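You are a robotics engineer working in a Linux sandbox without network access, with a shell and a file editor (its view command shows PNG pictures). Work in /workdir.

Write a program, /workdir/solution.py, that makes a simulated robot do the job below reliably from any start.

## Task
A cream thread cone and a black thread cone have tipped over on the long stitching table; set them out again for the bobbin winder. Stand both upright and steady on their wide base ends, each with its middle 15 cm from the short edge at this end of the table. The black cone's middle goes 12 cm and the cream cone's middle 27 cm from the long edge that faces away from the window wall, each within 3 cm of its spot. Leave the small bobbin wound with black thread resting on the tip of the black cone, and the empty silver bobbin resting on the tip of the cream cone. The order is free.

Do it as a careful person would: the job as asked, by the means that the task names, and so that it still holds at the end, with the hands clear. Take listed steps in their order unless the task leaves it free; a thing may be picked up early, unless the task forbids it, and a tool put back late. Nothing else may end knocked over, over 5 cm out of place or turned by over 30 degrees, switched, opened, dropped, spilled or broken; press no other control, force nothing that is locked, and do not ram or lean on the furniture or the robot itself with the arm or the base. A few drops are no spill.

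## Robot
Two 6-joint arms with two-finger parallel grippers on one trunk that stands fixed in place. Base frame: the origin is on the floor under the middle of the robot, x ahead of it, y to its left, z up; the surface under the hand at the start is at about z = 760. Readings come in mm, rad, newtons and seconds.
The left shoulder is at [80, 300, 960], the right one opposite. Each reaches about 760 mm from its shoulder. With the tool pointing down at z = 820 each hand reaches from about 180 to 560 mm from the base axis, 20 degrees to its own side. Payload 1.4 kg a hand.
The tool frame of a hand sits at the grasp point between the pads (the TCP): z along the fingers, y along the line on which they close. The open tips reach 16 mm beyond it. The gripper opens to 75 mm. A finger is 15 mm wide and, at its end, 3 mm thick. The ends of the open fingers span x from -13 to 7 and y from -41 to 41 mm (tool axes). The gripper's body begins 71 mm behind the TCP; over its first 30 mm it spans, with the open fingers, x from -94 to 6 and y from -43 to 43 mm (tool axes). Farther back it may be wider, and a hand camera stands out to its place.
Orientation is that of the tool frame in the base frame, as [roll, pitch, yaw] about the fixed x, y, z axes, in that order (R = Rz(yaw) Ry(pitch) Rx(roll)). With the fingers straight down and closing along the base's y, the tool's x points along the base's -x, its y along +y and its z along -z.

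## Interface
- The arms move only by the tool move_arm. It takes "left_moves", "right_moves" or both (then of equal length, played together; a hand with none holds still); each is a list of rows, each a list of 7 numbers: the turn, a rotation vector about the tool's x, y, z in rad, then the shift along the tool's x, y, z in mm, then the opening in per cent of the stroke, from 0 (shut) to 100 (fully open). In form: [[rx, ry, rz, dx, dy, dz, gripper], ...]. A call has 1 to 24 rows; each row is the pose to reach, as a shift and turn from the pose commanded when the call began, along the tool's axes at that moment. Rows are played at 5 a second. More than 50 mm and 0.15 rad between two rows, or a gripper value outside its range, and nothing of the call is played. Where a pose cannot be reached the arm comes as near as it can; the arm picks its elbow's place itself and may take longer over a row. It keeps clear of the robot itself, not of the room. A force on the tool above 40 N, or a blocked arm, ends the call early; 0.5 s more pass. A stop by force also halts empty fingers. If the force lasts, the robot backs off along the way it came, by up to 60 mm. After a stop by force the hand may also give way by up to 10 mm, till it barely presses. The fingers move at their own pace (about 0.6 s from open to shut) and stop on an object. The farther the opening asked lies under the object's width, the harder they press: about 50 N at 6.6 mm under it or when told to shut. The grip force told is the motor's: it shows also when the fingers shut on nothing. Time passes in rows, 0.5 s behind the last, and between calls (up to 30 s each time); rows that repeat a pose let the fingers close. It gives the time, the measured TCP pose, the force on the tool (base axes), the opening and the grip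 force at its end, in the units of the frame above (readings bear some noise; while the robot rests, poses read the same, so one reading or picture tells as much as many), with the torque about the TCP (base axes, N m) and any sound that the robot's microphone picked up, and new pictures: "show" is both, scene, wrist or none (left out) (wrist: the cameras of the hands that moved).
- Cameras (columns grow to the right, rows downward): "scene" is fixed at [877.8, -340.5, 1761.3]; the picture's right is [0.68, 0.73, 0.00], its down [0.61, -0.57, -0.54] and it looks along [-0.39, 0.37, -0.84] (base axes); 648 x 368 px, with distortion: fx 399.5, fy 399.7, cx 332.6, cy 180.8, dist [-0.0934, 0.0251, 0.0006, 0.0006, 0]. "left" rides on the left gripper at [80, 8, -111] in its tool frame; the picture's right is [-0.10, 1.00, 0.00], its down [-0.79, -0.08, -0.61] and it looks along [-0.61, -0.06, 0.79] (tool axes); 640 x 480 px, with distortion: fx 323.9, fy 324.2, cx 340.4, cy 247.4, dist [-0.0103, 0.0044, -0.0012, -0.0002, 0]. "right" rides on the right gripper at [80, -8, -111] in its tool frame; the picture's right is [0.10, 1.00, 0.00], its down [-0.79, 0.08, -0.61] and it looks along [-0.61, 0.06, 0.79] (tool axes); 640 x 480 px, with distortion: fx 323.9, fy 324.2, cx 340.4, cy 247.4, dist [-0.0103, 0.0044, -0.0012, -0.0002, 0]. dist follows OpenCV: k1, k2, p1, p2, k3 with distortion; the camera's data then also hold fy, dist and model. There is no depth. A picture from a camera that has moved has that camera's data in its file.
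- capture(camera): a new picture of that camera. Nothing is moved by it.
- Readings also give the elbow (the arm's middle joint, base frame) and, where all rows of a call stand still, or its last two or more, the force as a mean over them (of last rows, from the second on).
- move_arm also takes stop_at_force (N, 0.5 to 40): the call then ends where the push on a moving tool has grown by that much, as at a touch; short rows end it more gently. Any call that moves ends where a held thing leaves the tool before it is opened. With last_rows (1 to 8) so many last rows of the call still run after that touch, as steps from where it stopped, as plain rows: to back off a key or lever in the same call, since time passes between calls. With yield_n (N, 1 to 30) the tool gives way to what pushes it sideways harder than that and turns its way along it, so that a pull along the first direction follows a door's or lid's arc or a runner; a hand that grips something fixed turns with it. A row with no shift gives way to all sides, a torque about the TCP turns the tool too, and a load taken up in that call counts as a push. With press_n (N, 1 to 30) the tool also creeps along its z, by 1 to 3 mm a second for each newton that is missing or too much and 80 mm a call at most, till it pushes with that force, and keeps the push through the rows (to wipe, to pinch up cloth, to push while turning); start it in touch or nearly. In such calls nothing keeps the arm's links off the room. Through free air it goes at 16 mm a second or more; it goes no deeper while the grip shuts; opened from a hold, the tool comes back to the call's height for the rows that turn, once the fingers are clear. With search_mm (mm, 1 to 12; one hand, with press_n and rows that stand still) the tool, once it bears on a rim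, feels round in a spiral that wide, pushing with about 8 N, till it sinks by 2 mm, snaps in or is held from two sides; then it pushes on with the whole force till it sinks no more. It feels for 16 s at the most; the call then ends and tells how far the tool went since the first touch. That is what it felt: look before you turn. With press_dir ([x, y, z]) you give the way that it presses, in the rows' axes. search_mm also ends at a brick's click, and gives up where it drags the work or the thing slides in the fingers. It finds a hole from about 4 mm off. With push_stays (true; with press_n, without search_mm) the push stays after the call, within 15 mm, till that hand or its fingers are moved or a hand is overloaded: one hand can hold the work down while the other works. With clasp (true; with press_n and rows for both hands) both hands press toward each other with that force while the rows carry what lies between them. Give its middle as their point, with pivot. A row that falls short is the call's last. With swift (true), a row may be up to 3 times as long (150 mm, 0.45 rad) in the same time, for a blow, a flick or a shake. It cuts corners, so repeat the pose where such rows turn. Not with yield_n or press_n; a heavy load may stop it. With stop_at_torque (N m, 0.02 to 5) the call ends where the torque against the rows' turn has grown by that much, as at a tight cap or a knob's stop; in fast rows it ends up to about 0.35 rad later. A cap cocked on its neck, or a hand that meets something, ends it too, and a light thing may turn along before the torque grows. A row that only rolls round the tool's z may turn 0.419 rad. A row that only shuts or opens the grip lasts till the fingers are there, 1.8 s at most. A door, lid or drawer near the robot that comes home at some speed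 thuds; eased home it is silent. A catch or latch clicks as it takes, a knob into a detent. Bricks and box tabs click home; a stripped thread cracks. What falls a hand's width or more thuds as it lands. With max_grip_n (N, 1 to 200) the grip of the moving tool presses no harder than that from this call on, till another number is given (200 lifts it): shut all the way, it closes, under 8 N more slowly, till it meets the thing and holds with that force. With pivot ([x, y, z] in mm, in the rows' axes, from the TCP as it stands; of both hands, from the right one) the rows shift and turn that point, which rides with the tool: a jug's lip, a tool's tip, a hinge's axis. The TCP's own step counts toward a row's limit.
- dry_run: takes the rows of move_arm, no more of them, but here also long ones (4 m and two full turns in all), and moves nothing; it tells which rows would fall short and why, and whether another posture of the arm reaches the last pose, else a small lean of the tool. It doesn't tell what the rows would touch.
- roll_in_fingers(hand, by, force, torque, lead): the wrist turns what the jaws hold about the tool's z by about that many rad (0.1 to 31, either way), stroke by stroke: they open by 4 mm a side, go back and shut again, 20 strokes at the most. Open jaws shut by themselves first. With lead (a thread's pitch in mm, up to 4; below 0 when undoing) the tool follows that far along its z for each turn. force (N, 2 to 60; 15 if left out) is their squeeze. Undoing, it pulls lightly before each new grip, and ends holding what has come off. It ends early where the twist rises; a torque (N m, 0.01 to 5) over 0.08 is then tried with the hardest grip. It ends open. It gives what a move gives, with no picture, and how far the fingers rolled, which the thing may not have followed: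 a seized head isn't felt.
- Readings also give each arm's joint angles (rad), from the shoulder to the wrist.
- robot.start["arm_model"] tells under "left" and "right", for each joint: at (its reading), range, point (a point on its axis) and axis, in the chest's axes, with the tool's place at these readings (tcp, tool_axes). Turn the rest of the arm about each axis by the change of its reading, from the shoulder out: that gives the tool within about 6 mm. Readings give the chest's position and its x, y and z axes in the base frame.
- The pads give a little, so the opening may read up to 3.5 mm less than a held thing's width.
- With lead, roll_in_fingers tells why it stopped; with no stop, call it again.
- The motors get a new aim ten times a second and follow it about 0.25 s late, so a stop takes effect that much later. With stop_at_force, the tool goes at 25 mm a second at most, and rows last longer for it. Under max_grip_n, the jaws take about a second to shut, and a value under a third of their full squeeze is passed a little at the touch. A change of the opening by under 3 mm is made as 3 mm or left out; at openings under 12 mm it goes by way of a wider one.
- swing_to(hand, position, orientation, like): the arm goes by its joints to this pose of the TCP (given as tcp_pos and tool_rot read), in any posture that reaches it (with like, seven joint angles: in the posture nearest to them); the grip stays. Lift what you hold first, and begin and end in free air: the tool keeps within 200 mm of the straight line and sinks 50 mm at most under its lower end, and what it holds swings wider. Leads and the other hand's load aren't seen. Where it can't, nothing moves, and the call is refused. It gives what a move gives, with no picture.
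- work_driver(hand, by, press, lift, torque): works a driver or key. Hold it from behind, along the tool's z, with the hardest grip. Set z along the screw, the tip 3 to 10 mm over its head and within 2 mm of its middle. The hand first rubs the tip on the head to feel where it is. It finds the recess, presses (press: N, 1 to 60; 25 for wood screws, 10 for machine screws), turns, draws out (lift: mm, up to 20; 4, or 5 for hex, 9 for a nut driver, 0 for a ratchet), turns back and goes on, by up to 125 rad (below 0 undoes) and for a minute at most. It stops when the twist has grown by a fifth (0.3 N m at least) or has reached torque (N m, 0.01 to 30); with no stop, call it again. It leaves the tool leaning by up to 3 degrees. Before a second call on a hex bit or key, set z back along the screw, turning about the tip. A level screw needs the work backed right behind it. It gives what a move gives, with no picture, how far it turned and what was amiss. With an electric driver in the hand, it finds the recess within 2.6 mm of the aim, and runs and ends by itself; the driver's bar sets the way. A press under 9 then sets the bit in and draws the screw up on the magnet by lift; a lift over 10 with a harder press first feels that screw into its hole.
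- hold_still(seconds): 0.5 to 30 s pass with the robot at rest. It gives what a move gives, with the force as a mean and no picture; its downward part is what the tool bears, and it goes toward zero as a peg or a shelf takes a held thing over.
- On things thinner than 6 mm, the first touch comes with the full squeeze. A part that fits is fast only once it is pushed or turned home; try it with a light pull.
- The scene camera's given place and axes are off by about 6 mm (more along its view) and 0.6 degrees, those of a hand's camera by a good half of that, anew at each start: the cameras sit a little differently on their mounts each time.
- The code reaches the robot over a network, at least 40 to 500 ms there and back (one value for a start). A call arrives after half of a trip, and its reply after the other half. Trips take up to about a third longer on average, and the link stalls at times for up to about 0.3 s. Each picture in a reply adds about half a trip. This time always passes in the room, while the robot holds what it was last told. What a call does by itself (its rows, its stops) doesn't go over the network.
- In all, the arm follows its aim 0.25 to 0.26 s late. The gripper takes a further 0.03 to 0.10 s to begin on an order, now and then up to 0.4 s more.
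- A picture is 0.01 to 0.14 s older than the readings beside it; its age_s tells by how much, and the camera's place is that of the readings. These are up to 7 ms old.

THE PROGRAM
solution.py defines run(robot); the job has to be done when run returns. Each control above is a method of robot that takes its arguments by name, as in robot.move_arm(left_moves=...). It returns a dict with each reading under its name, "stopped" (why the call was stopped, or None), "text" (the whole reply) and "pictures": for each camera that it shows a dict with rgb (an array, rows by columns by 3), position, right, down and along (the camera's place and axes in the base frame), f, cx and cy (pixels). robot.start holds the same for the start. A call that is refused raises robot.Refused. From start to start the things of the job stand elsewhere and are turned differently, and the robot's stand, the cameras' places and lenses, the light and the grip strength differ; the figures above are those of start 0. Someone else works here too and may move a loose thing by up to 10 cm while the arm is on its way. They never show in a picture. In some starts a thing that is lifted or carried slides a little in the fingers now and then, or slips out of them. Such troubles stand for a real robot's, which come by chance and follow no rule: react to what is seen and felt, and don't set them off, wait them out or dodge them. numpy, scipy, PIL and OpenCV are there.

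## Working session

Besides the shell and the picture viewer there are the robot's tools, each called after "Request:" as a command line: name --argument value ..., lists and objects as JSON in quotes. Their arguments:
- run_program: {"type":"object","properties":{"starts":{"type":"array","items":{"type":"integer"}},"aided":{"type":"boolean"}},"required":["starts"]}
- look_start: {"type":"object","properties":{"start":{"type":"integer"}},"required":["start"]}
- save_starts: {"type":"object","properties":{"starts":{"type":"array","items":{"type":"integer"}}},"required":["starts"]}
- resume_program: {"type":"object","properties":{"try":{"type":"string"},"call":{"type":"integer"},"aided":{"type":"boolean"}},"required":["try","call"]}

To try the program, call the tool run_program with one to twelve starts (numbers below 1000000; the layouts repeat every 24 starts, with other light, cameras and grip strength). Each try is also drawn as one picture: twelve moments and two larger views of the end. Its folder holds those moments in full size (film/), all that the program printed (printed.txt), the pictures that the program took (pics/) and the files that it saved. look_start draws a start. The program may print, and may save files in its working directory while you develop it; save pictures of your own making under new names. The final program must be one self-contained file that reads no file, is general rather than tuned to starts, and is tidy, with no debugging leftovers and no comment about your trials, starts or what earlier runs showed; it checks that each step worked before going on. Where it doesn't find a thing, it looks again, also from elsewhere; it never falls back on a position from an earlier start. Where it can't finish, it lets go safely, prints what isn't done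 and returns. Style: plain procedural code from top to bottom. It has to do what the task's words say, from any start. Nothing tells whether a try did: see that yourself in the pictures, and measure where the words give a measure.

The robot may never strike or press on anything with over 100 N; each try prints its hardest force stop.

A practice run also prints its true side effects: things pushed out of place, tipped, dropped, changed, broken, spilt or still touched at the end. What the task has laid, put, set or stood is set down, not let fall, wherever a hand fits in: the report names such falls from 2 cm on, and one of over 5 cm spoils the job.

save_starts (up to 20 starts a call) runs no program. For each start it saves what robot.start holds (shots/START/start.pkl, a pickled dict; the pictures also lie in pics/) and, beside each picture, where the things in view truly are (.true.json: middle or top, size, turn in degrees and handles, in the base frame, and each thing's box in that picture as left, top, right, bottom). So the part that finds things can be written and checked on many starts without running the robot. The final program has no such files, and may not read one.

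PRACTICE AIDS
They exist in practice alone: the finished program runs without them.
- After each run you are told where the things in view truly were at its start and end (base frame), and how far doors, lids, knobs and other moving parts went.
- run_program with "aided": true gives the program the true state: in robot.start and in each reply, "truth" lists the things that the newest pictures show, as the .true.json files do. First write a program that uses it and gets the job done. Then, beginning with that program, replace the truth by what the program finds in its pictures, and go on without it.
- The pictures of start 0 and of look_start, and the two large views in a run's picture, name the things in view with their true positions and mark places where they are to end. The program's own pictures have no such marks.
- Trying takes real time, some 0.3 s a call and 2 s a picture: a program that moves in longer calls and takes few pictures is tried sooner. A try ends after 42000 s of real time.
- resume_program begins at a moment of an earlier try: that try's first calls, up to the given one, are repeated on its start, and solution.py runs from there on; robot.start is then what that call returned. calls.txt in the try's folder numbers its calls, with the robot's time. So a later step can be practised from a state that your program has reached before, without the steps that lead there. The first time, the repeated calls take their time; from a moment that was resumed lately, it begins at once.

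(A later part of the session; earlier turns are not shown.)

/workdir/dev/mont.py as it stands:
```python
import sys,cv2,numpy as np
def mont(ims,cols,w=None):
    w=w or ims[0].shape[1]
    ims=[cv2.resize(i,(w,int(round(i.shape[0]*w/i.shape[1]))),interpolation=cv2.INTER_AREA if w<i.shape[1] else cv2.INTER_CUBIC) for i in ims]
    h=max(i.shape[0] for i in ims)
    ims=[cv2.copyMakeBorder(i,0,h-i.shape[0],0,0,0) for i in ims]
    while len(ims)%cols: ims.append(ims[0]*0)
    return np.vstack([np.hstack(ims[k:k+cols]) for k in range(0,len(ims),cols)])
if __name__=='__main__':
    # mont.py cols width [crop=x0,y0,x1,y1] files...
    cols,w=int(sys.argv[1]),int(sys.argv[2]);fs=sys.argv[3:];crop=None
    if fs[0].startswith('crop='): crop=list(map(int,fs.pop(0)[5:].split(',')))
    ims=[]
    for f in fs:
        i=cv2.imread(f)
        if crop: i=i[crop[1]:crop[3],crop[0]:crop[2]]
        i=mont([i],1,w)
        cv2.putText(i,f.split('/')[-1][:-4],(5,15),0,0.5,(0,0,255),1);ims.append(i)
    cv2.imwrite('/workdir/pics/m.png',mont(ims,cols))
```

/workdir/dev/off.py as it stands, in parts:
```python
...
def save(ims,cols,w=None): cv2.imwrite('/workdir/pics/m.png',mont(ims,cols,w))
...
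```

```bash
cd /workdir/dev && cat p3_find.py
```

```text
# ---------------------------------------------------------------- what the pictures show

def colours_at(view, points):
    """The colours at these points; NaN where the picture does not show them."""
    pixels = project(view, points)
    shown = in_picture(view, pixels) & (sample(view.hidden, pixels) == 0)
    return np.where(shown[..., None], sample(view.rgb, pixels), np.nan)


def white_in(view):
    pixels = view.rgb[::4, ::4].reshape(-1, 3)
    return np.median(pixels[pixels.min(1) >= np.percentile(pixels.min(1), 85)], axis=0)


def is_coloured(view, colours):
    """Whether these are strong colours, once the camera's colour cast is taken out."""
    white = white_in(view)
    colours = colours * white.mean() / white
    return colours.max(-1) - colours.min(-1) > 0.3 * (colours.max(-1) + 25.0)


def step_up(view, points, inward):
    """How much lighter a picture is a step inward of these points than outward; 0 where it does not show them."""
    inner, outer = (colours_at(view, points + sign * inward).mean(-1) for sign in (1, -1))
    return np.nan_to_num((inner - outer) / (inner + outer + 60.0))


def rough_table_in(view):
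    """The corner where the near short edge meets the long edge away from the window, and the table's axes."""
    origin, white = np.array([0.0, 450.0, TABLE_Z]), np.percentile(view.rgb.mean(2), 95)
    along, across = np.arange(80.0, 800.0, 4.0), np.arange(0.0, 1200.0, 4.0)
    grid = np.stack(np.broadcast_arrays(along[:, None], across, 0.0), -1)
    width, options = int(TABLE_WIDTH / 4.0), []
    for angle in np.radians(np.arange(-15.0, 15.1, 1.5)):
        axes = np.diag([1.0, -1.0, 1.0]) @ turn("z", angle)
        points = origin + grid @ axes
        end, side = (np.tanh(5 * step_up(view, points, 8.0 * axes[k])) for k in (0, 1))
        end = np.cumsum(end * np.nan_to_num(colours_at(view, points + 20.0 * axes[0]).mean(-1) / white) ** 2, 1)
        side = np.cumsum(side[::-1], 0)[::-1]
        window_side = 0.6 * side[:, width:]  # it counts less, since the rail may look like it
        score = (end[:, width:] - end[:, :-width] + side[:, :-width] - window_side)[:len(along) // 2]
        options.append((score.max(), points[np.unravel_index(score.argmax(), score.shape)], axes))
    return max(options, key=lambda option: option[0])[1:]


def table_in(view):
    """The table's corner and axes, fitted to the two edges there; None unless both are plain to see."""
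    corner, axes = rough_table_in(view)
    short, long = np.arange(15.0, TABLE_WIDTH - 10.0, 6.0), np.arange(15.0, 370.0, 6.0)
    edge, runs = np.repeat([0, 1], [len(short), len(long)]), np.r_[short, long]
    slopes = np.column_stack([1 - edge, edge, runs * (2 * edge - 1)])
    for reach in (32.0, 12.0, 6.0):
        offsets, inward = np.arange(-reach, reach + 0.1, 0.5), axes[edge, None]
        rim = corner + runs[:, None] * axes[1 - edge]
        steps = step_up(view, rim[:, None] + offsets[:, None] * inward, 2.5 * inward)
        misses = offsets[steps.argmax(1)]
        weights = found = (steps.max(1) > 0.1) & (np.abs(misses) < reach)
        for _ in range(6):
            shift = np.linalg.lstsq(slopes * weights[:, None], misses * weights, rcond=None)[0]
            weights = found / np.hypot(1, (slopes @ shift - misses) / 1.5)
        corner, axes = corner + shift[:2] @ axes[:2], axes @ turn("z", shift[2])
    shown = np.bincount(edge, np.isfinite(colours_at(view, rim)[:, 0]))
    if np.any(np.bincount(edge, found) < np.maximum(0.6 * shown, 10)):
        return None
    return corner - TOP_INSET * (axes[0] + axes[1]), axes


def lightness(view, points):
    """From -1 where a picture is dark to 1 where it is as light as the table; NaN where it does not show the points."""
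    return np.tanh(4.0 * (colours_at(view, points).mean(-1) / np.percentile(view.rgb[::4, ::4].mean(2), 95) - 0.6))


def edge_near(view, rim, inward, reach):
    """The straight edge of the table's top that a picture shows near this line of points, and where it is plain."""
    offsets, span = np.linspace(-reach, reach, 61), (2.5 + reach / 20) * inward
    places = rim[:, None] + offsets[:, None] * inward
    steps = np.nan_to_num(lightness(view, places + span) - lightness(view, places - span))
    light_outside = np.nancumsum(np.maximum(lightness(view, places), 0.0), axis=1) * reach / 750
    ends = np.nonzero(np.abs(offsets - offsets[:, None]) < 0.3 * level_distance(rim[0], rim[-1]))
    rows, lines = np.arange(len(rim)), np.rint(np.linspace(*ends, len(rim))).astype(int).T
    best = lines[(steps - light_outside)[rows, lines].sum(1).argmax()]
    return offsets[best], steps[rows, best] > 0.3


def set_right(job, view):
    """Shift and turn a hand's view till the table's three edges lie where it shows them; gives whether they do."""
    short, long = np.arange(15.0, TABLE_WIDTH - 10.0, 6.0), np.arange(15.0, 360.0, 4.0)
    rims = [on_table(job, *edge, -BEVEL) for edge in ((0.0, short), (long, 0.0), (long, TABLE_WIDTH))]
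    inwards = job.table_axes[[0, 1, 1]] * [[1.0], [1.0], [-1.0]]
    position, axes, change, stiffness = view.position, view.axes, np.zeros(6), np.diag(9.0 / TABLE_LOOSENESS ** 2)
    for reach in np.geomspace(140.0, 6.0, 6):
        slopes, misses = [], []
        for rim, inward in zip(rims, inwards):
            offsets, plain = edge_near(view, rim, inward, reach)
            rays = (rim + np.outer(offsets, inward) - view.position)[plain]
            gains = np.outer(rays @ inward / rays[:, 2], UP) - inward
            slopes.append(np.hstack([gains, np.cross(rays, gains)]))
            misses.append(offsets[plain])
        slope, miss = np.vstack(slopes), np.hstack(misses)
        change = change + np.linalg.solve(slope.T @ slope + stiffness, slope.T @ miss - stiffness @ change)
        view.position, view.axes = position + change[:3], Rotation.from_rotvec(change[3:]).apply(axes)
    view.hand = None  # its place no longer hangs on the hand's readings
    return min(map(len, misses)) >= 35 and np.linalg.norm(change[:3]) < 60.0


def table_grid(job, step):
    """Places on the part of the table that the arms can work on, and a little beyond its edges."""
    along, across = np.meshgrid(np.arange(-25.0, 580.0, step), np.arange(-25.0, TABLE_WIDTH, step))
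    return on_table(job, along.ravel(), across.ravel())


def clutter_in(job, view):
    """Balls for the coloured things on the table: they stand wherever a whole column looks coloured."""
    places = table_grid(job, 25.0)
    places = places[table_margin(job, places) > 0]
    taken = places[is_coloured(view, colours_at(view, places[:, None] + np.outer([6, 40, 75], UP))).all(1)]
    return np.vstack([balls(taken + height * UP, 20.0) for height in (20.0, 50.0, 80.0, 105.0)])


def band_pixels(view, thing, lower, upper):
    """Pixels that show a round thing between two rims (height, radius)."""
    towards = unit(np.cross(thing.axis, np.cross(view.position - thing.centre, thing.axis)))
    angles = np.linspace(-np.pi, np.pi, 36, endpoint=False)[:, None]
    outward = np.cos(angles) * towards + np.sin(angles) * np.cross(thing.axis, towards)
    normals = unit((upper[0] - lower[0]) * outward + (lower[1] - upper[1]) * thing.axis)
    points = np.array([thing.centre + height * thing.axis + radius * outward
                       for height, radius in np.linspace(lower, upper, 8)[1:-1]])
    pixels = project(view, points[np.sum(unit(view.position - points) * normals, -1) > 0.3])
    return pixels[in_picture(view, pixels) & (sample(view.hidden, pixels) == 0)]


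def is_plain(view, thing):
    """Whether a fit looks as plain as a cone's side or a bobbin's top, unlike print or a heap of things."""
    pixels = band_pixels(view, thing, *(CONE[1:3] if thing.shape is CONE else [(5.75, 9.5), (5.75, 0.0)]))
    return np.sum(np.linalg.norm(sample(view.edges, pixels), axis=-1) > 1.5) < max(len(pixels) / 3, 4)


def cone_name(view, cone):
    """'black' or 'cream', by how light and how yellow the thread is beside the table; None if it is neither."""
    thread = sample(view.rgb, np.vstack([band_pixels(view, cone, *CONE[k:k + 2]) for k in (1, 2)]))
    if len(thread) < 9 or is_coloured(view, np.median(thread, axis=0)):
        return None
    white = white_in(view)
    not_overexposed = view.rgb[(view.rgb.max(2) < 245) & (view.rgb.min(2) > 0.55 * white.min())]
    cast = np.median(np.vstack([not_overexposed, white]), axis=0)
    red, green, blue = np.median(thread, axis=0) / cast * cast.mean() / white.mean()
    creaminess = (red + green + blue) / 3 + 5.0 * ((red + green) / 2 - blue)
    return "black" if creaminess < 0.34 else "cream" if creaminess > 0.39 else None


def sound_fits(view, found, apart):
    """Those of these fits that are good, the best first, without any that is the same thing again."""
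    kept = []
    for thing in sorted(found, key=lambda thing: -thing.merit):
        off_rays = [np.cross(thing.centre - other.centre, unit(other.centre - view.position)) for other in kept]
        if thing.score > FIRST_MATCH and is_plain(view, thing) and all(np.linalg.norm(v) > apart for v in off_rays):
            kept.append(thing)
    return kept


def cones_in(view, places):
    """The cones that lie or stand on these places of the table."""
    colours = colours_at(view, places + LYING_HEIGHT * UP)
    grey = places[np.isfinite(colours[:, 0]) & ~is_coloured(view, colours)]
    lying = [lying_axis(heading) for heading in np.radians(np.arange(0, 360, 9))]
    return sound_fits(view, search(view, CONE, grey + LYING_HEIGHT * UP, lying, 6.0, 6)
                      + search(view, CONE, places + CONE[-1, 0] * UP, [UP], 6.0, 3), 38.0)


def bobbins_in(view, places):
    return sound_fits(view, search(view, SOME_BOBBIN, places + SOME_BOBBIN[-1, 0] * UP, [UP], 2.5, 7), 16.0)


def is_side_view(view, thing):
    return unit(view.position - thing.centre)[2] < np.sin(np.radians(22.0))


def sight(view, thing, radius):
    """Where a picture shows a thing that should be within this radius of its noted place; else None.

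    From the side a bobbin shows which one it is, and then its size tells how far off it is.
    """
    is_cone = thing.shape is CONE
    if not is_cone and is_side_view(view, thing):
        ray = unit(thing.centre - view.position)
        centres = grid_round(thing.centre, radius, 2.0, np.linalg.svd(ray[None])[2][1:])
        found = [bobbin for shape, depth in product(BOBBINS.values(), (-14.0, 0.0, 14.0))
                 for bobbin in search(view, shape, centres + depth * ray, [UP], 2.0, 1, SIDE_LOOSENESS)]
    else:
        found = [fit(view, thing, looseness(view, thing.centre))]
        if found[0].score < 0.6:
            step = 4.0 if is_cone else 2.0
            axes = [thing.axis] if stands(thing) else [turn("z", angle) @ thing.axis for angle in (-0.1, 0.0, 0.1)]
            found += search(view, thing.shape, grid_round(thing.centre, radius, step), axes, step, 2)
    for other in sorted(found, key=lambda other: -other.score):
        doubt = np.interp(level_distance(other.centre, thing.centre), (15.0, 55.0), (BOBBIN_MATCH, FIRST_MATCH))
        if other.score > (CONE_MATCH if is_cone else doubt) and is_plain(view, other):
            return other
    return None


def bobbin_on_tip(view, cone, name):
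    """The bobbin that rests on this cone's tip; else None. Off the middle, the bare tip may look like one."""
    seat = seat_on(cone)
    for bobbin in search(view, BOBBINS[name], grid_round(seat, 12.0, 2.0), [cone.axis], 2.0, 3,
                         np.array([10.0, 10.0, 1.5, 0.02, 0.02, 0.2])):
        off_middle = np.linalg.norm(bobbin.centre - seat)
        if off_middle < 13.0 and bobbin.score > TIP_MATCH + 0.01 * off_middle:
            return bobbin
    return None


def hide(view, cone):
    """Keep a cone, and what may rest on its tip, from being taken for something else."""
    heights = np.array([-52.0, -38.0, -22.0, -5.0, 12.0, 30.0, 52.0, 64.0])
    cover(view, balls(cone.centre + np.outer(heights, cone.axis), [32, 31, 30, 28, 26, 25, 15, 16]))


def take_in(job, view):
    """Note the clutter, cones and bobbins that a hand's picture shows; gives the names of the things seen.

    The bobbins look alike: each gets the name of the nearest one known, and the fingers tell later which it is.
    """
    def in_sight(places):
        return places[np.linalg.norm(places - view.position, axis=1) < 2.0 * (view.position[2] - TABLE_Z) + 60.0]

    job.clutter["hand"] = clutter_in(job, view)
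    view, seen = SimpleNamespace(**{**vars(view), "hidden": view.hidden.copy()}), {}
    settled = {name: job.things[name] for name in SPOTS if name in job.done}
    for name, noted in settled.items():
        cone = sight(view, noted, 35.0)
        if cone is not None and cone_name(view, cone) in (name, None):
            seen[name] = cone
            hide(view, cone)
    if SPOTS.keys() - seen.keys():
        for cone in cones_in(view, in_sight(table_grid(job, 6.0))):
            name = cone_name(view, cone)
            if name is not None and level_distance(cone.centre, settled.get(name, cone).centre) < 160.0:
                seen.setdefault(name, cone)
            hide(view, cone)
    for name in settled.keys() - seen.keys():
        hide(view, settled[name])
    for bobbin in bobbins_in(view, in_sight(table_grid(job, 2.5))):
        apart = {name: level_distance(job.things[name].centre, bobbin.centre) if name in job.things else 90.0
                 for name in CONE_OF if name not in (*job.done, *seen, job.held)}
        if apart and min(apart.values()) < 140.0:
            seen[min(apart, key=apart.get)] = bobbin
    job.things.update(seen)
    for name, noted in settled.items():
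        if level_distance(job.things[name].centre, noted.centre) > MOST_SCATTER or not stands(job.things[name]):
            job.done.discard(name)
    if settled.keys() - job.done:
        raise Setback("a cone that stood on its spot has been moved")
    return seen.keys()


# ---------------------------------------------------------------- looking round

def find_table(job):
    """Find the table in the scene camera's picture; if the arms are in the way, they move and it looks again."""
    for shifts in ((0.0, 0.0), (110.0, 110.0), (-110.0, 110.0)):
        for hand, shift in zip(SIDE, shifts):
            park(job, hand, np.array([0.0, shift, 0.0]))
        view = look(job, "scene")
        table = table_in(view)
        if table is not None:
            job.corner, job.table_axes = table
            post = on_table(job, *RAIL_POST, np.arange(0.0, RAIL_HEIGHT, 20.0))
            bar = on_table(job, np.arange(RAIL_POST[0], 800.0, 20.0), RAIL_POST[1], RAIL_HEIGHT)
            job.rail = balls(np.vstack([post, bar]), 25.0)
            job.clutter["scene"] = clutter_in(job, view)
            return


def look_from(job, poses):
    """A picture from the first of these poses (hand, place, axes) that the arm has a clear way to; else None."""
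    for hand, place, axes in islice(poses, 20):
        path = route(job, hand, place, axes, STROKE)
        if path is not None:
            make_way(job, hand)
            if job.load[hand] is None:
                job.opening[hand] = STROKE
            go_along(job, hand, path)
            return look(job, hand)
    return None


def look_at(job, target, side, height, hands=tuple(SIDE)):
    """A picture of a place from a hand at this height over the table, facing as nearly as it can to this side."""
    options = []
    for hand in (hand for hand in hands if job.load[OTHER_HAND[hand]] is None):
        around = obstacles(job, hand)
        for heading, lean in product(np.radians(np.arange(-90, 91, 15)), np.radians((0, 15, 30, 45))):
            axes = tool_axes(heading, lean)
            place = target + axes[:, 2] * (TABLE_Z + height - target[2]) / axes[2, 2]
            room = room_at(job, hand, [place], axes, STROKE, around)
            if room > 15.0:
                cost = abs(heading - side) + abs(lean - 0.3) + effort(job, hand, place, axes) - min(room, 40.0) / 40
                cost -= min(free_sight(job, place, axes, target), 16.0) / 5
                options.append((cost, hand, place, axes))
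    return look_from(job, (option[1:] for option in sorted(options, key=lambda option: option[0])))


def survey(job):
    """Look over the table, from its end to where the arms' reach ends."""
    for along in WIDE_LOOKS:
        view = look_at(job, on_table(job, along, TABLE_WIDTH / 2), LOOKING_SIDES[0], 220.0)
        if view is not None:
            take_in(job, view)


def hunt(job, name):
    """Look for a thing round where it was last, then all over the table, from far and near and from several sides."""
    shifts = (0.0, -90.0) if name in job.last_seen else ()
    targets = [(job.last_seen[name] + shift * job.table_axes[0], 170.0) for shift in shifts]
    targets += [(on_table(job, along, TABLE_WIDTH / 2), 220.0) for along in WIDE_LOOKS[::-1]]
    targets += [(on_table(job, *place), 170.0) for place in product((80.0, 240.0, 400.0), (450.0, 290.0, 110.0))]
    for side, (target, height) in product(LOOKING_SIDES, targets):
        view = look_at(job, target, side, height)
        if view is not None and name in take_in(job, view):
            return True
    job.last_seen.pop(name, None)
    return False


def hunt_lost(job, names):
    """Look for those of these things that are not where they were, so that the arms can keep off them."""
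    for name in names:
        if name in job.last_seen and name not in (*job.things, *job.done, job.held):
            hunt(job, name)


def views_of(job, name, hand=None):
    """Pictures of a standing cone, one by one: from where this hand is, then from several sides."""
    if hand is not None:
        yield look(job, hand)
    for side in LOOKING_SIDES:
        view = look_at(job, job.things[name].centre + 20.0 * UP, side, 190.0)
        if view is not None:
            yield view


def overview_poses(job, across):
    """Poses high over the table's end, the best first; the trunk must not hide the short edge from the camera."""
    back = min(160.0, 2.0 * (on_table(job, 0.0, across)[0] - 175.0))
    for hand, height in product(("right", "left"), np.arange(400.0, 290.0, -10.0)):
        axes = tool_axes(0.0, np.arctan2(back, height) - 0.14)
        place = on_table(job, -back, across, height) - axes @ CAMERA_IN_TOOL
        if room_at(job, hand, [place], axes, STROKE, obstacles(job, hand)) > 15.0:
            yield hand, place, axes


def overviews(job, name):
    """Pictures of a cone's spot and the table's whole end, one by one, each set right by the table's edges."""
    for across in OVERVIEWS[name]:
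        view = look_from(job, overview_poses(job, across))
        if view is not None and set_right(job, view):
            yield view


def footing(view, cone):
    """How well the foot of a standing cone fits: an edge belongs at its rim, and none across the thread above it."""
    towards = unit((view.position - cone.centre) * [1, 1, 0])
    outward = np.array([turn("z", angle) @ towards for angle in np.linspace(-0.8, 0.8, 9)])[:, None]
    heights = np.arange(-65.0, 21.0, 2.5)[:, None]
    pixels = project(view, cone.centre + heights * UP + np.interp(heights, *CONE.T) * outward)
    match = edge_match(sample(view.edges, pixels), unit(pixels[:, -1:] - pixels[:, :1]))
    match *= sample(view.hidden, pixels) == 0
    return np.mean(match[:, :5].max(1) - match[:, 8:].max(1))


def upright(cone):
    """This cone as it would stand on the table."""
    return Thing(shape=CONE, centre=cone.centre * [1, 1, 0] + (TABLE_Z + CONE[-1, 0]) * UP, axis=UP)


def place_in_scene(job, cone):
    """Where on the table the scene camera shows this cone, which a hand holds upright on it; else None."""
    view = look(job, "scene")
    found = search(view, CONE, grid_round(upright(cone).centre, 40.0, 3.0), [UP], 3.0, 5)
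    seen = max(found, key=lambda other: other.merit + 0.3 * footing(view, other), default=None)
    return seen.centre if seen and seen.score > HELD_MATCH else None


def place_in_overview(job, name):
    """Where on the table an overview shows this standing cone; else None."""
    for view in overviews(job, name):
        seen = sight(view, upright(job.things[name]), 70.0)
        if seen is not None:
            return seen.centre
    return None


def shift_spots(job, read, shown):
    """Shift the spots by as much as a hand reads a cone off its place on the table; gives whether that is plausible."""
    plausible = shown is not None and level_distance(read, shown) < MOST_SHIFT
    if plausible:
        job.spot_shift = (read - shown) * [1, 1, 0]
    return plausible
```

```bash
cd /workdir/dev && cat p4_job.py
```

```text
# ---------------------------------------------------------------- choosing how to take and put down

def favoured_side(job, name):
    """Each new attempt comes from another side."""
    return LOOKING_SIDES[job.attempts[name] % len(LOOKING_SIDES)]


def grasps(thing, side):
    """The ways to take a thing: cost, place of the TCP, axes of the tool and opening of the fingers."""
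    all_round = np.radians(np.arange(-180, 180, 8))
    if thing.shape is not CONE:
        table_tilt = Rotation.from_rotvec(np.cross(UP, thing.axis)).as_matrix()
        leans = np.radians((-7, 0, 8, 15, 23, 30, 38, 45, 49))
        for heading, lean, opening in product(all_round, leans, (48.0, 38.0)):
            axes = table_tilt @ tool_axes(heading, lean)
            glare = 2.5 * max(np.sin(GLARE_HEADING) - np.sin(heading), 0.0)
            cost = max(1.2 * lean, 0.8 - 2.0 * lean) + 0.4 * abs(heading - side) + glare - opening / 30
            yield cost, thing.centre - axes @ BOBBIN_IN_TOOL, axes, opening
    elif stands(thing):
        for heading, lean in product(all_round, np.radians((15, 30))):
            yield lean + 0.4 * abs(heading - side), thing.centre + 20.0 * thing.axis, tool_axes(heading, lean), STROKE
    else:
        to_base = np.arctan2(-thing.axis[1], -thing.axis[0])
        leans, skews = np.radians((-45, -30, -15, 0, 15, 30, 45, 52)), np.radians((0, -8, 8, -15, 15))
        for flip, lean, skew, roll, opening in product((0.0, np.pi), leans, skews, (0.0, -0.3, 0.3), (STROKE, 66.0)):
            axes = Rotation.from_rotvec(roll * thing.axis).as_matrix() @ tool_axes(to_base + flip + skew, lean)
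            cost = max(0.5 * (0.8 - lean), 7.0 * (lean - 0.8)) + 2.0 * abs(skew) + 1.5 * abs(roll) - opening / 30
            yield cost, thing.centre + 14.0 * thing.axis + (3.0 + 12.0 * abs(roll)) * UP, axes, opening


def back_off(thing, axes):
    """From the grasp to where the hand hovers over a thing and sees it."""
    if thing.shape is not CONE:
        return 32.0 * UP - 14.0 * axes[:, 2]
    return 60.0 * UP - 20.0 * axes[:, 2] if stands(thing) else 40.0 * UP - 40.0 * axes[:, 2]


def least_room(job, name):
    """The clearance that is asked for; a thing that proves hard to get at is given less."""
    return max(AMPLE_ROOM - 4.0 * job.attempts[name], -8.0)


def free_places(job, hand, name, height, least):
    """Places out of the way, first those that are handy for this arm, have much room and keep it off the rail."""
    along, across = np.meshgrid(np.arange(70.0, 340.0, 45.0), np.arange(70.0, 480.0, 45.0))
    places, post, foot = on_table(job, along.ravel(), across.ravel(), height), on_table(job, *RAIL_POST), arm_foot(hand)
    keep_off = [spot(job, other) for other in SPOTS] + [post]
    keep_off += [thing.centre for other, thing in job.things.items() if other != name]
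    apart = np.min([level_distance(places, place) for place in keep_off], axis=0)
    past_post = np.abs(np.cross(unit((places - foot) * [1, 1, 0]), post - foot)[:, 2])
    costs = (np.square((level_distance(places, foot) - 410.0) / 130) - np.minimum(apart, 170.0) / 40
             + np.maximum(130.0 - past_post, 0.0) / 10)
    return [places[k] for k in np.argsort(costs) if apart[k] > least]


def releases(job, hand, name, load, axes, errand, least, headroom):
    """Poses of the tool that put its load down for this errand with at least this room: the best for each place.

    The errands are "spot" for a cone, "tip" for a bobbin, and "aside" or "anywhere" for either; there a cone may lie.
    """
    is_cone, axis, but = load.shape is CONE, axes @ load.axis, [name]
    if errand == "spot" or not is_cone:
        tilt = max(np.arccos(min(axis[2], 1.0)) - (0.0 if is_cone else SEEMING_TILT), 0.0)
        axes = Rotation.from_rotvec(unit(np.cross(axis, UP)) * tilt).as_matrix() @ axes
    if not is_cone:
        axes = axes @ turn("y", max(lean_of(axes) - np.radians(45.0), 0.0))  # keeps the camera off the table
    if errand in ROOM_ASIDE:
        height = -lowest(Thing(shape=load.shape, centre=np.zeros(3), axis=axes @ load.axis))
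        goals = free_places(job, hand, name, height, ROOM_ASIDE[errand])
    elif errand == "spot":
        goals = [spot(job, name)]
    elif CONE_OF[name] in job.done and lean_of(axes) < np.radians(35.0):
        goals, but = [seat_on(job.things[CONE_OF[name]])], [name, CONE_OF[name]]
    else:
        return
    around = obstacles(job, hand, but) + [0, 0, 0, 12.0 if errand in ROOM_ASIDE else 0.0]
    opening = STROKE if is_cone else 48.0
    for centre in goals:
        options = []
        for spin in np.radians(np.arange(0, 360, 8)):
            turned = turn("z", spin) @ axes
            place, pointing = centre - turned @ load.centre, turned @ load.axis
            room = room_at(job, hand, place + np.outer([0.0, 0.6, 1.0], headroom * UP), turned, opening, around, load)
            if room > least:
                if pointing[2] < 0.5:
                    askew = 3.0 * abs(np.arctan2(-pointing[1], -pointing[0]) - bearing(hand, centre))
                else:
                    askew = 0.4 * abs(heading_of(turned))
                options.append((askew - min(room, 30.0) / 20, place, turned))
        if options:
            yield min(options, key=lambda option: option[0])[1:]


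def plan_grasp(job, name, errands, hands):
    """The best grasp of a thing for the first of these errands that can be done, with ample room if any; else None."""
    thing, least, options, cut_off = job.things[name], least_room(job, name), [], set()
    for hand in hands:
        around = obstacles(job, hand, [name])
        for cost, place, axes, opening in grasps(thing, favoured_side(job, name)):
            way = [place + share * back_off(thing, axes) for share in (0.0, 0.4, 1.0)]
            room = room_at(job, hand, way, axes, opening, around)
            if room > least and free_sight(job, way[-1], axes, thing.centre) > 6.0:
                cost += effort(job, hand, place, axes) - min(room, 10.0) / 15 - min(room, 25.0) / 40
                options.append(SimpleNamespace(cost=cost, room=room, hand=hand, place=place, axes=axes,
                                               opening=opening))
    for least, errand in product(sorted({AMPLE_ROOM, least}, reverse=True), errands):
        unfit = set()
        for grasp in sorted((grasp for grasp in options if grasp.room > least), key=lambda grasp: grasp.cost):
            hand, load = grasp.hand, in_tool(thing, grasp.place, grasp.axes)
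            hold = (hand, round(np.arctan2(load.axis[0], load.axis[2]) / 0.12))
            side = (hand, round(heading_of(grasp.axes) / 0.3))
            if hold in unfit or side in cut_off:
                continue
            if not any(releases(job, hand, name, load, grasp.axes, errand, least, 60.0)):
                unfit.add(hold)
                continue
            grasp.path = route(job, hand, grasp.place + back_off(thing, grasp.axes), grasp.axes, grasp.opening)
            if grasp.path is not None:
                return grasp
            cut_off.add(side)
    return None


# ---------------------------------------------------------------- taking and putting down

def forget(job, name):
    job.done.discard(name)
    if name in job.things:
        job.last_seen[name] = job.things.pop(name).centre


def neighbours(job, name):
    """The names of this thing and of those near it."""
    return {other for other, thing in job.things.items() if level_distance(thing.centre, job.things[name].centre) < 150}


def sight_again(job, view, name, radius):
    """Bring the note of a thing up to date from this picture."""
    thing = sight(view, job.things[name], radius)
    if thing is None:
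        forget(job, name)
        raise Setback(f"the {TITLES[name]} is not where it was")
    job.things[name] = thing
    return thing


def look_closely(job, name, side, hands):
    """Look at a thing from above the cones. Glare may hide a bobbin from there; then the look from low down decides."""
    view = look_at(job, job.things[name].centre, max(side, GLARE_HEADING), OVER_CONES + 15.0, hands)
    if view is None or name in take_in(job, view):
        return
    if name in SPOTS:
        sight_again(job, view, name, 60.0)
    else:
        job.things[name] = sight(view, job.things[name], 60.0) or job.things[name]


def hover_over(job, name, errands):
    """Bring a hand over a thing, first high and then low, planning anew till what it sees agrees with its plan."""
    hand, hands = None, list(SIDE)
    for count in range(6):
        grasp, before = plan_grasp(job, name, errands, hands), job.things[name]
        if grasp is None and count == 0:
            look_closely(job, name, favoured_side(job, name), SIDE)
            continue
        if grasp is None:
            for other in neighbours(job, name) - job.done:
                forget(job, other)
            raise Setback(f"there is no room to take the {TITLES[name]}")
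        if grasp.hand != hand:  # the hands see things in slightly other places, so they change places only once
            hand, hands = grasp.hand, hands if hand is None else [grasp.hand]
            look_closely(job, name, heading_of(grasp.axes), [hand])
            continue
        make_way(job, hand)
        job.opening[hand] = grasp.opening
        go_along(job, hand, grasp.path)
        view = look(job, hand)
        for other in neighbours(job, name) - {name}:
            job.things[other] = sight(view, job.things[other], 25.0) or job.things[other]
        thing = sight_again(job, view, name, 35.0)
        grasp.place = grasp.place + thing.centre - before.centre
        room = room_at(job, hand, [grasp.place], grasp.axes, grasp.opening, obstacles(job, hand, [name]))
        if (level_distance(thing.centre, before.centre) < 22.0 and room > least_room(job, name) - count
                and (thing.shape is not CONE or thing.axis @ before.axis > np.cos(0.12))):
            return grasp
    raise Setback(f"the {TITLES[name]} is somewhere else at each look")


def reach_round(job, name, grasp):
    """Lower the open fingers round a thing, till their camera shows it between them; a bobbin's go onto the table."""
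    hand, axes, thing = grasp.hand, grasp.axes, job.things[name]
    offset, is_cone = grasp.place - thing.centre, thing.shape is CONE
    job.opening[hand] = grasp.opening
    for count in range(5):
        glide(job, hand, thing.centre + offset + 0.45 * back_off(thing, axes), axes, within=4.0)
        if count == 0:
            thing = sight_again(job, look(job, hand), name, 20.0)
        if is_cone:
            glide(job, hand, thing.centre + offset, axes, within=4.0)
        else:
            touch_down(job, hand, thing.centre + offset, axes)
        view, (place, reached) = look(job, hand), read_pose(job, hand)
        thing = sight_again(job, view, name, 20.0)
        if thing.shape is SOME_BOBBIN:  # its size is not known, but it rests where the fingers touch
            end = FINGER_END + [0, grasp.opening / 2, 0]
            touch = min(place + np.vstack([end, end * [1, -1, 1]]) @ reached.T, key=thing.axis.dot)
            thing.centre = onto_plane(view, thing.centre, touch + SOME_BOBBIN[-1, 0] * thing.axis, thing.axis)
        miss = np.abs(turn("z", -heading_of(axes)) @ (thing.centre + offset - place))
        if np.all(miss < ([12.0, 8.0, 15.0] if is_cone else [4.0 + 0.5 * count, 6.0, 6.0 + count])):
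            return thing
    raise Setback(f"the fingers do not get round the {TITLES[name]}")


def name_by_feel(job, name, width):
    """Which bobbin is in the fingers; if it is the other one, their notes change places."""
    felt = "empty" if width > BETWEEN_BOBBINS else "wound"
    if felt == name or felt in job.done:
        return name
    for notes in (job.things, job.last_seen):
        notes.pop(name, None)
        if felt in notes:
            notes[name] = notes.pop(felt)
    return felt


def pick_up(job, name, errands):
    """Take a thing and lift it a little; gives the hand that holds it."""
    grasp = hover_over(job, name, errands)
    hand, thing, is_cone = grasp.hand, reach_round(job, name, grasp), name in SPOTS
    relax(job, hand)
    forget(job, name)
    set_fingers(job, hand, 0.0, max_grip_n=40.0 if is_cone else 20.0)
    width = job.reply[hand + "_opening"]
    if not (40.0 < width < 62.0 if is_cone else 20.0 < width < 28.0):
        raise Setback(f"the fingers missed the {TITLES[name]}")
    job.held = name if is_cone else name_by_feel(job, name, width)
    load = in_tool(thing, *read_pose(job, hand))
    job.load[hand] = Thing(shape=BOBBINS.get(job.held, CONE), centre=load.centre * [1, 0, 1], axis=load.axis)
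    rise(job, hand, 45.0 if is_cone else 28.0)
    check_load(job, hand)
    return hand


def check_load(job, hand):
    """Make sure that the load is still held, and see how it sits in the fingers now; gives the picture."""
    if job.reply[hand + "_opening"] < 10.0:
        raise Setback(f"the {TITLES[job.held]} has slipped out")
    view, (place, axes) = look(job, hand), read_pose(job, hand)
    load, loose = placed(job.load[hand], place, axes), np.array([6.0, 6.0, 6.0, 0.1, 0.1, 0.1])
    fits = [fit(view, load, loose)]
    if fits[0].score < 0.5:
        step = 4.0 if load.shape is CONE else 2.0
        swung = Rotation.from_rotvec(np.outer(np.arange(-0.5, 0.51, 0.1), axes[:, 1])).apply(load.axis)
        fits += search(view, load.shape, grid_round(load.centre, 5 * step, step, axes.T[::2]), swung, step, 2, loose)
    fits[0].score += 0.05
    seen = max(fits, key=lambda thing: thing.score)
    if seen.score > CONE_MATCH:
        job.load[hand] = in_tool(seen, place, axes)
    return view


def carry(job, hand, errand):
    """Bring the load over its place for this errand; gives the pose that puts it down, or None if there is none."""
    least, headroom = least_room(job, job.held) - 4.0, 45.0 if job.held in SPOTS else 35.0
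    for place, axes in releases(job, hand, job.held, job.load[hand], job.aim[hand][1], errand, least, headroom):
        path = route(job, hand, place + headroom * UP, axes, job.opening[hand])
        if path is not None:
            go_along(job, hand, path)
            check_load(job, hand)
            return place, axes
    return None


def let_go(job, hand):
    """Open the fingers round what has been set down and lift them off it.

    They leave a bobbin only just open: their ends may rest on the cone's tip and would drag it along.
    """
    relax(job, hand)
    thing = placed(job.load[hand], *read_pose(job, hand))
    is_cone = thing.shape is CONE
    job.things[job.held] = thing if is_cone else Thing(shape=SOME_BOBBIN, centre=thing.centre, axis=UP)
    job.held = job.load[hand] = None
    set_fingers(job, hand, STROKE if is_cone else job.reply[hand + "_opening"] + 7.0)
    if not is_cone:
        rise(job, hand, 12.0)
        job.opening[hand] = 48.0
    rise(job, hand, 80.0 if is_cone else 30.0)


def lower_to_table(job, hand):
    place, axes = read_pose(job, hand)
    place = place - (lowest(placed(job.load[hand], place, axes)) - TABLE_Z) * UP
    touch_down(job, hand, place, axes)


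def put_aside(job, hand):
    if not any(carry(job, hand, errand) for errand in ROOM_ASIDE):
        raise Setback(f"there is no free place for the {TITLES[job.held]}")
    lower_to_table(job, hand)
    let_go(job, hand)


def recover(job):
    """After a setback: set down what is still held, free the fingers and lift the hands."""
    def put_down(job, hand):
        if job.held in SPOTS:
            rise(job, hand, 25.0)
            check_load(job, hand)
        else:
            rise_over_cones(job, hand)
            hunt_lost(job, SPOTS)
        put_aside(job, hand)

    def set_down_here(job, hand):
        lower_to_table(job, hand)
        let_go(job, hand)

    def draw_back(job, hand):
        if job.opening[hand] == 0.0 and job.reply[hand + "_opening"] > 10.0:
            set_fingers(job, hand, min(job.reply[hand + "_opening"] + 20.0, STROKE))
        job.load[hand] = None
        rise_over_cones(job, hand)

    for hand, step in product(SIDE, (put_down, put_down, set_down_here, draw_back)):
        if job.load[hand] is not None and job.reply[hand + "_opening"] < 10.0:
            job.last_seen[job.held] = read_pose(job, hand)[0] * [1, 1, 0] + TABLE_Z * UP
            job.load[hand] = None
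        if step is draw_back or job.load[hand] is not None:
            try:
                step(job, hand)
            except Setback as trouble:
                print(f"While drawing back: {trouble}.")
    job.held = None


# ---------------------------------------------------------------- the job

def off_spot(job, name, cone):
    return level_distance(cone.centre, spot(job, name))


def check_cone(job, name, hand=None):
    """See from a hand that a cone stands, and that it is the right one."""
    for view in views_of(job, name, hand):
        cone = sight(view, job.things[name], 60.0)
        if cone is not None and stands(cone) and cone_name(view, cone) in (name, None):
            job.things[name] = cone
            return
    forget(job, name)
    raise Setback(f"the {TITLES[name]} does not stand where it was put")


def check_spot(job, name, allowed):
    """A standing cone is done when an overview shows it on its spot; if none shows it, the hand's word counts."""
    job.done.discard(name)
    cone, shown = job.things[name], place_in_overview(job, name)
    shift_spots(job, cone.centre, shown)
    miss = off_spot(job, name, cone) if shown is None else level_distance(shown, on_table(job, *SPOTS[name]))
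    if miss > (2 * allowed if shown is None else allowed):
        job.misplaced[name] = shown
        raise Setback(f"the {TITLES[name]} stands {miss:.0f} mm off its spot")
    job.done.add(name)


def check_bobbin(job, name, hand=None):
    """A bobbin is done when a hand's camera shows it well on its cone's tip."""
    stood = False
    for view in views_of(job, CONE_OF[name], hand):
        cone = sight(view, job.things[CONE_OF[name]], 60.0)
        stood = stood or cone is not None
        bobbin = cone and bobbin_on_tip(view, cone, name)
        if bobbin is not None:
            job.things.update({CONE_OF[name]: cone, name: bobbin})
            forget(job, name)
            job.done.add(name)
            return
    forget(job, name)
    if stood:
        raise Setback(f"the {TITLES[name]} does not rest on the tip")
    job.done.add(name)  # it may have gone along; it is looked for when the cone is back on its spot
    forget(job, CONE_OF[name])
    raise Setback(f"the {TITLES[CONE_OF[name]]} is not where it was")


def set_cone(job, name):
    """Stand a cone on its spot, once the bobbins that it would crowd are out of the way."""
    if stands(job.things[name]) and off_spot(job, name, job.things[name]) < 70.0 and name not in job.misplaced:
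        return check_spot(job, name, 17.0)
    for _ in CONE_OF:
        crowding = [other for other in CONE_OF if other in job.things.keys() - job.done
                    and off_spot(job, name, job.things[other]) < 115.0]
        if crowding and job.attempts[name] < 4:
            put_aside(job, pick_up(job, crowding[0], ["aside"]))
    hand = pick_up(job, name, ["spot", "aside"] if job.attempts[name] else ["spot"])
    spot_is_known = shift_spots(job, job.last_seen[name], job.misplaced.pop(name, None))
    for tries_left in (2, 1, 0):
        pose = carry(job, hand, "spot")
        if pose is None:
            return put_aside(job, hand)
        touch_down(job, hand, spot(job, name) - pose[1] @ job.load[hand].centre, pose[1])
        cone = placed(job.load[hand], *read_pose(job, hand))
        if not spot_is_known:
            shift_spots(job, cone.centre, place_in_scene(job, cone))
        if off_spot(job, name, cone) < 11.0 or not tries_left:
            break
        rise(job, hand, 40.0)
    let_go(job, hand)
    check_cone(job, name, hand)
    check_spot(job, name, 17.0)


def place_over_tip(job, hand, height=None):
    """Where the tool has to be for the held bobbin to rest on the middle of its cone's tip, as its camera sees both.

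    height is that of the tool when the bobbin bore on the tip, which is surer than the picture's depth.
    """
    view, (place, axes) = check_load(job, hand), read_pose(job, hand)
    bobbin = placed(job.load[hand], place, axes)
    cover(view, balls(bobbin.centre, 13.5))
    seat = seat_on(sight_again(job, view, CONE_OF[job.held], 40.0))
    if height is not None:
        seat = onto_plane(view, seat, bobbin.centre + (height - place[2]) * UP, UP)
    return place + seat - bobbin.centre


def cone_in_way(job, name):
    """The standing cone that leaves too little room to take this bobbin; else None."""
    def apart(cone):
        return level_distance(job.things[cone].centre, job.things[name].centre)

    nearest = min(SPOTS.keys() & job.done, key=apart, default=None)
    if nearest is None or apart(nearest) > 95.0:
        return None
    grasp = plan_grasp(job, name, ["tip", "aside"], SIDE) if job.attempts[name] < 4 else None
    return nearest if grasp is None or grasp.room < AMPLE_ROOM else None


def set_bobbin(job, name):
    """Rest a bobbin on its cone's tip; one that has to be taken awkwardly is first put where it is handier."""
    cone = cone_in_way(job, name)
    if cone is not None:
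        job.attempts[cone] = 0
        return put_aside(job, pick_up(job, cone, ["aside"]))
    hand = pick_up(job, name, ["tip", "aside"])
    name = job.held
    pose = carry(job, hand, "tip")
    if pose is None:
        return put_aside(job, hand)
    place, axes = place_over_tip(job, hand), pose[1]
    glide(job, hand, place + 12.0 * UP, axes, within=2.5)
    place = place_over_tip(job, hand)
    glide(job, hand, place + 6.0 * UP, axes, within=2.0)
    touch_down(job, hand, place, axes)
    height = read_pose(job, hand)[0][2] - 0.5
    for allowed in (3.0, 3.0, 3.5, 4.0, 5.0, 6.0):
        relax(job, hand)  # pressed, the cone leans
        place, reached = place_over_tip(job, hand, height), read_pose(job, hand)[0]
        if level_distance(place, reached) < allowed and abs(reached[2] - height) < allowed:
            let_go(job, hand)
            return check_bobbin(job, name, hand)
        rise(job, hand, 8.0)
        glide(job, hand, place + 6.0 * UP, axes, within=2.0)
        glide(job, hand, place - 1.0 * UP, axes, pace=7.0)
    raise Setback(f"the {TITLES[name]} does not come onto the middle of the tip")


def review(job):
    """See that all that was done still holds."""
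    for name, cone in CONE_OF.items():
        if name in job.done and cone in job.done:
            check_bobbin(job, name)
        elif cone in job.done:
            check_cone(job, cone)
    for name in SPOTS:
        if name in job.done:
            check_spot(job, name, 24.0)


def next_thing(job):
    """The cones come first, and a bobbin only when its cone stands; None when nothing more can be done."""
    waiting = [name for name in TITLES if name not in job.done and job.attempts[name] < MOST_ATTEMPTS
               and (name in SPOTS or CONE_OF[name] in job.done)]
    return min(waiting, key=lambda name: (name not in SPOTS, job.attempts[name], name not in job.things), default=None)


def attend_to(job, name):
    hunt_lost(job, TITLES)
    if name not in job.things and not hunt(job, name):
        job.attempts[name] = MOST_ATTEMPTS
        raise Setback(f"the {TITLES[name]} is nowhere to be seen")
    try:
        (set_cone if name in SPOTS else set_bobbin)(job, name)
    finally:
        job.attempts[name] += 1


def try_to(job, step, *arguments):
    try:
        step(job, *arguments)
    except (Setback, job.robot.Refused) as trouble:
        print(f"Setback: {trouble}.")
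        recover(job)
        return False
    return True


def run(robot):
    job = SimpleNamespace(
        robot=robot, reply=robot.start, aim={}, rest={}, opening=dict.fromkeys(SIDE, STROKE), load=dict.fromkeys(SIDE),
        held=None, mount_errors={hand: [] for hand in SIDE}, spot_shift=np.zeros(3), corner=None, table_axes=None,
        rail=np.zeros((0, 4)), clutter={}, things={}, last_seen={}, misplaced={}, done=set(),
        attempts=dict.fromkeys(TITLES, 0))
    for hand in SIDE:
        job.aim[hand] = read_pose(job, hand)
        job.rest[hand] = np.array([250.0, job.aim[hand][0][1], 940.0])
    try_to(job, find_table)
    if job.corner is None:
        print("Not done: the table is not to be seen, so nothing was moved.")
        return
    try_to(job, survey)
    for _ in range(4):
        while (name := next_thing(job)) is not None:
            if not try_to(job, attend_to, name):
                try_to(job, review)
        if try_to(job, review):
            break
    try_to(job, park_both)
    for name, title in TITLES.items():
        if not {name, CONE_OF.get(name, name)} <= job.done:
            print(f"Not done: the {title} is not in its place.")
```

```bash
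cd /workdir && python3 - <<'E'
from PIL import Image, ImageDraw
fs=['061_left','065_left','113_left','130_left','147_left','165_left','181_left','184_left','176_right']
m=Image.new('RGB',(1599,1200))
for i,f in enumerate(fs):
    c=Image.open(f'runs/044_start510/pics/{f}.png').convert('RGB').resize((533,400),Image.LANCZOS)
    ImageDraw.Draw(c).text((4,4),f,fill=(255,0,0)); m.paste(c,(i%3*533,i//3*400))
m.save('pics/m510.png')
E
cat dev/off.py; cat runs/044_start510/pics/113_left.json
```

```text
import sys,glob,pickle,json,time
sys.path.insert(0,'/workdir/dev')
from mont import mont
import os
for _p in ('p0_head','p1_motion','p2_vision','p3_find','p4_job'):
    if os.path.exists(f'/workdir/dev/{_p}.py'): exec(compile(open(f'/workdir/dev/{_p}.py').read(),_p,'exec'))
np.set_printoptions(precision=1,suppress=True,linewidth=220)
NS=SimpleNamespace
def true_corner(s):
    t=json.load(open(f'/workdir/shots/{s%24}/pics/000_scene.true.json'))['things']
    b=t[1]['centre'];return np.array([250+50*round((b[0]-634)/50),150+50*round((b[1]-65)/50),760.])
MOUNTS={}
def fake(r,s):
    job=NS(reply=r,robot=NS(capture=lambda camera:r),mount_errors=MOUNTS.setdefault(s,{h:[] for h in SIDE}),load={h:None for h in SIDE},scene_shift=np.zeros(3),corner=true_corner(s),table_axes=np.diag([1.,-1,1]),cones={},bobbins=[],clutter=np.zeros((0,4)))
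    job.rail=balls(np.vstack([on_table(job,*RAIL_POST,np.arange(0,450,20.0)),on_table(job,np.arange(100,900,20.0),RAIL_POST[1],450)]),25)
    return job
def snapview(f):
    r=pickle.load(open(f,'rb'));job=fake(r,int(f.split('start')[-1].split('/')[0].split('_')[0]))
    return job,look(job,list(r['pictures'])[0]),r.get('truth')
def startview(s,cam='scene'):
    r=pickle.load(open(f'/workdir/shots/{s}/start.pkl','rb'));job=fake(r,s)
    return job,look(job,cam),json.load(open(f'/workdir/shots/{s}/pics/000_scene.true.json'))['things']
def draw(view,things,k=2,crop=None,text=''):
    im=view.rgb[...,::-1].copy()
    e=view.hidden-cv2.erode(view.hidden,np.ones((3,3),np.uint8));im[e>0]=(255,128,0)
    im=cv2.resize(im,None,fx=k,fy=k,interpolation=cv2.INTER_CUBIC)
    for t,c in zip(things,[(0,0,255),(0,200,0),(255,0,255),(0,200,255)]*5):
        for p in outline_in_picture(view,t)[1]: cv2.circle(im,tuple(np.round(((p+.5)*k-.5)).astype(int).tolist()),1,c,-1)
    if crop is not None:
        im=cv2.getRectSubPix(im,(int(crop[2]*k),int(crop[3]*k)),(float(crop[0]*k),float(crop[1]*k)))
    cv2.putText(im,text,(4,14),0,0.5,(255,0,0),1)
    return im
def save(ims,cols,w=None): cv2.imwrite('/workdir/pics/m.png',mont(ims,cols,w))
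def load(f):
    d=pickle.load(open(f,'rb'));job=NS(**d['job']);v=NS(**d['view'])
    if not hasattr(job,'spot_shift'): job.spot_shift=np.zeros(3)
    v.rgb=cv2.imdecode(d['rgb'],1);v.hidden=cv2.imdecode(d['hidden'],0);v.edges=sharp_edges(v.rgb);v.glare=glare_in(v.rgb)
    for t in [*job.things.values(),*[l for l in job.load.values() if l]]:
        if len(t.shape)==len(CONE): t.shape=CONE
    for t in job.things.values():
        if t.shape is not CONE: t.shape=SOME_BOBBIN
    T=[t for t in d['truth'] or [] if 'centre' in t and ('cone' in t['name'] or 'bobbin' in t['name'])]
    return job,v,T
def hand_views(pat='01[123]_*'): return [f for f in sorted(glob.glob(f'/workdir/runs/{pat}/v*.pkl')) if '_scene_' not in f]
def vf(run,n): return glob.glob(f'/workdir/runs/*{run}/v{n:03d}_*')[0]
def remask(job,v,hand):
    v.hidden[:]=0
    for h in SIDE:
        place,axes=read_pose(job,h);opening=job.reply[h+'_opening']
        if h==hand:
            finger = FINGER_CORNERS + [0, opening / 2, 0]
            for corners in (finger, finger * [1, -1, 1], BODY_CORNERS):
                cv2.fillConvexPoly(v.hidden, cv2.convexHull(np.round(project(v, place + corners @ axes.T)).astype(np.int32)), 1)
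        else: cover(v, arm_balls(h, joints_for(h, place, axes), opening))
    v.hidden = cv2.dilate(v.hidden, np.ones((5, 5), np.uint8))
{"position": [378.6, 26.1, 947.8], "right": [0.0694, 0.9952, 0.0689], "down": [0.1283, -0.0774, 0.9887], "along": [0.9893, -0.0598, -0.1332], "f": 323.9, "cx": 340.4, "cy": 247.4, "fy": 324.2, "dist": [-0.0103, 0.0044, -0.0012, -0.0002, 0], "model": "radial", "age_s": 0.048}
```

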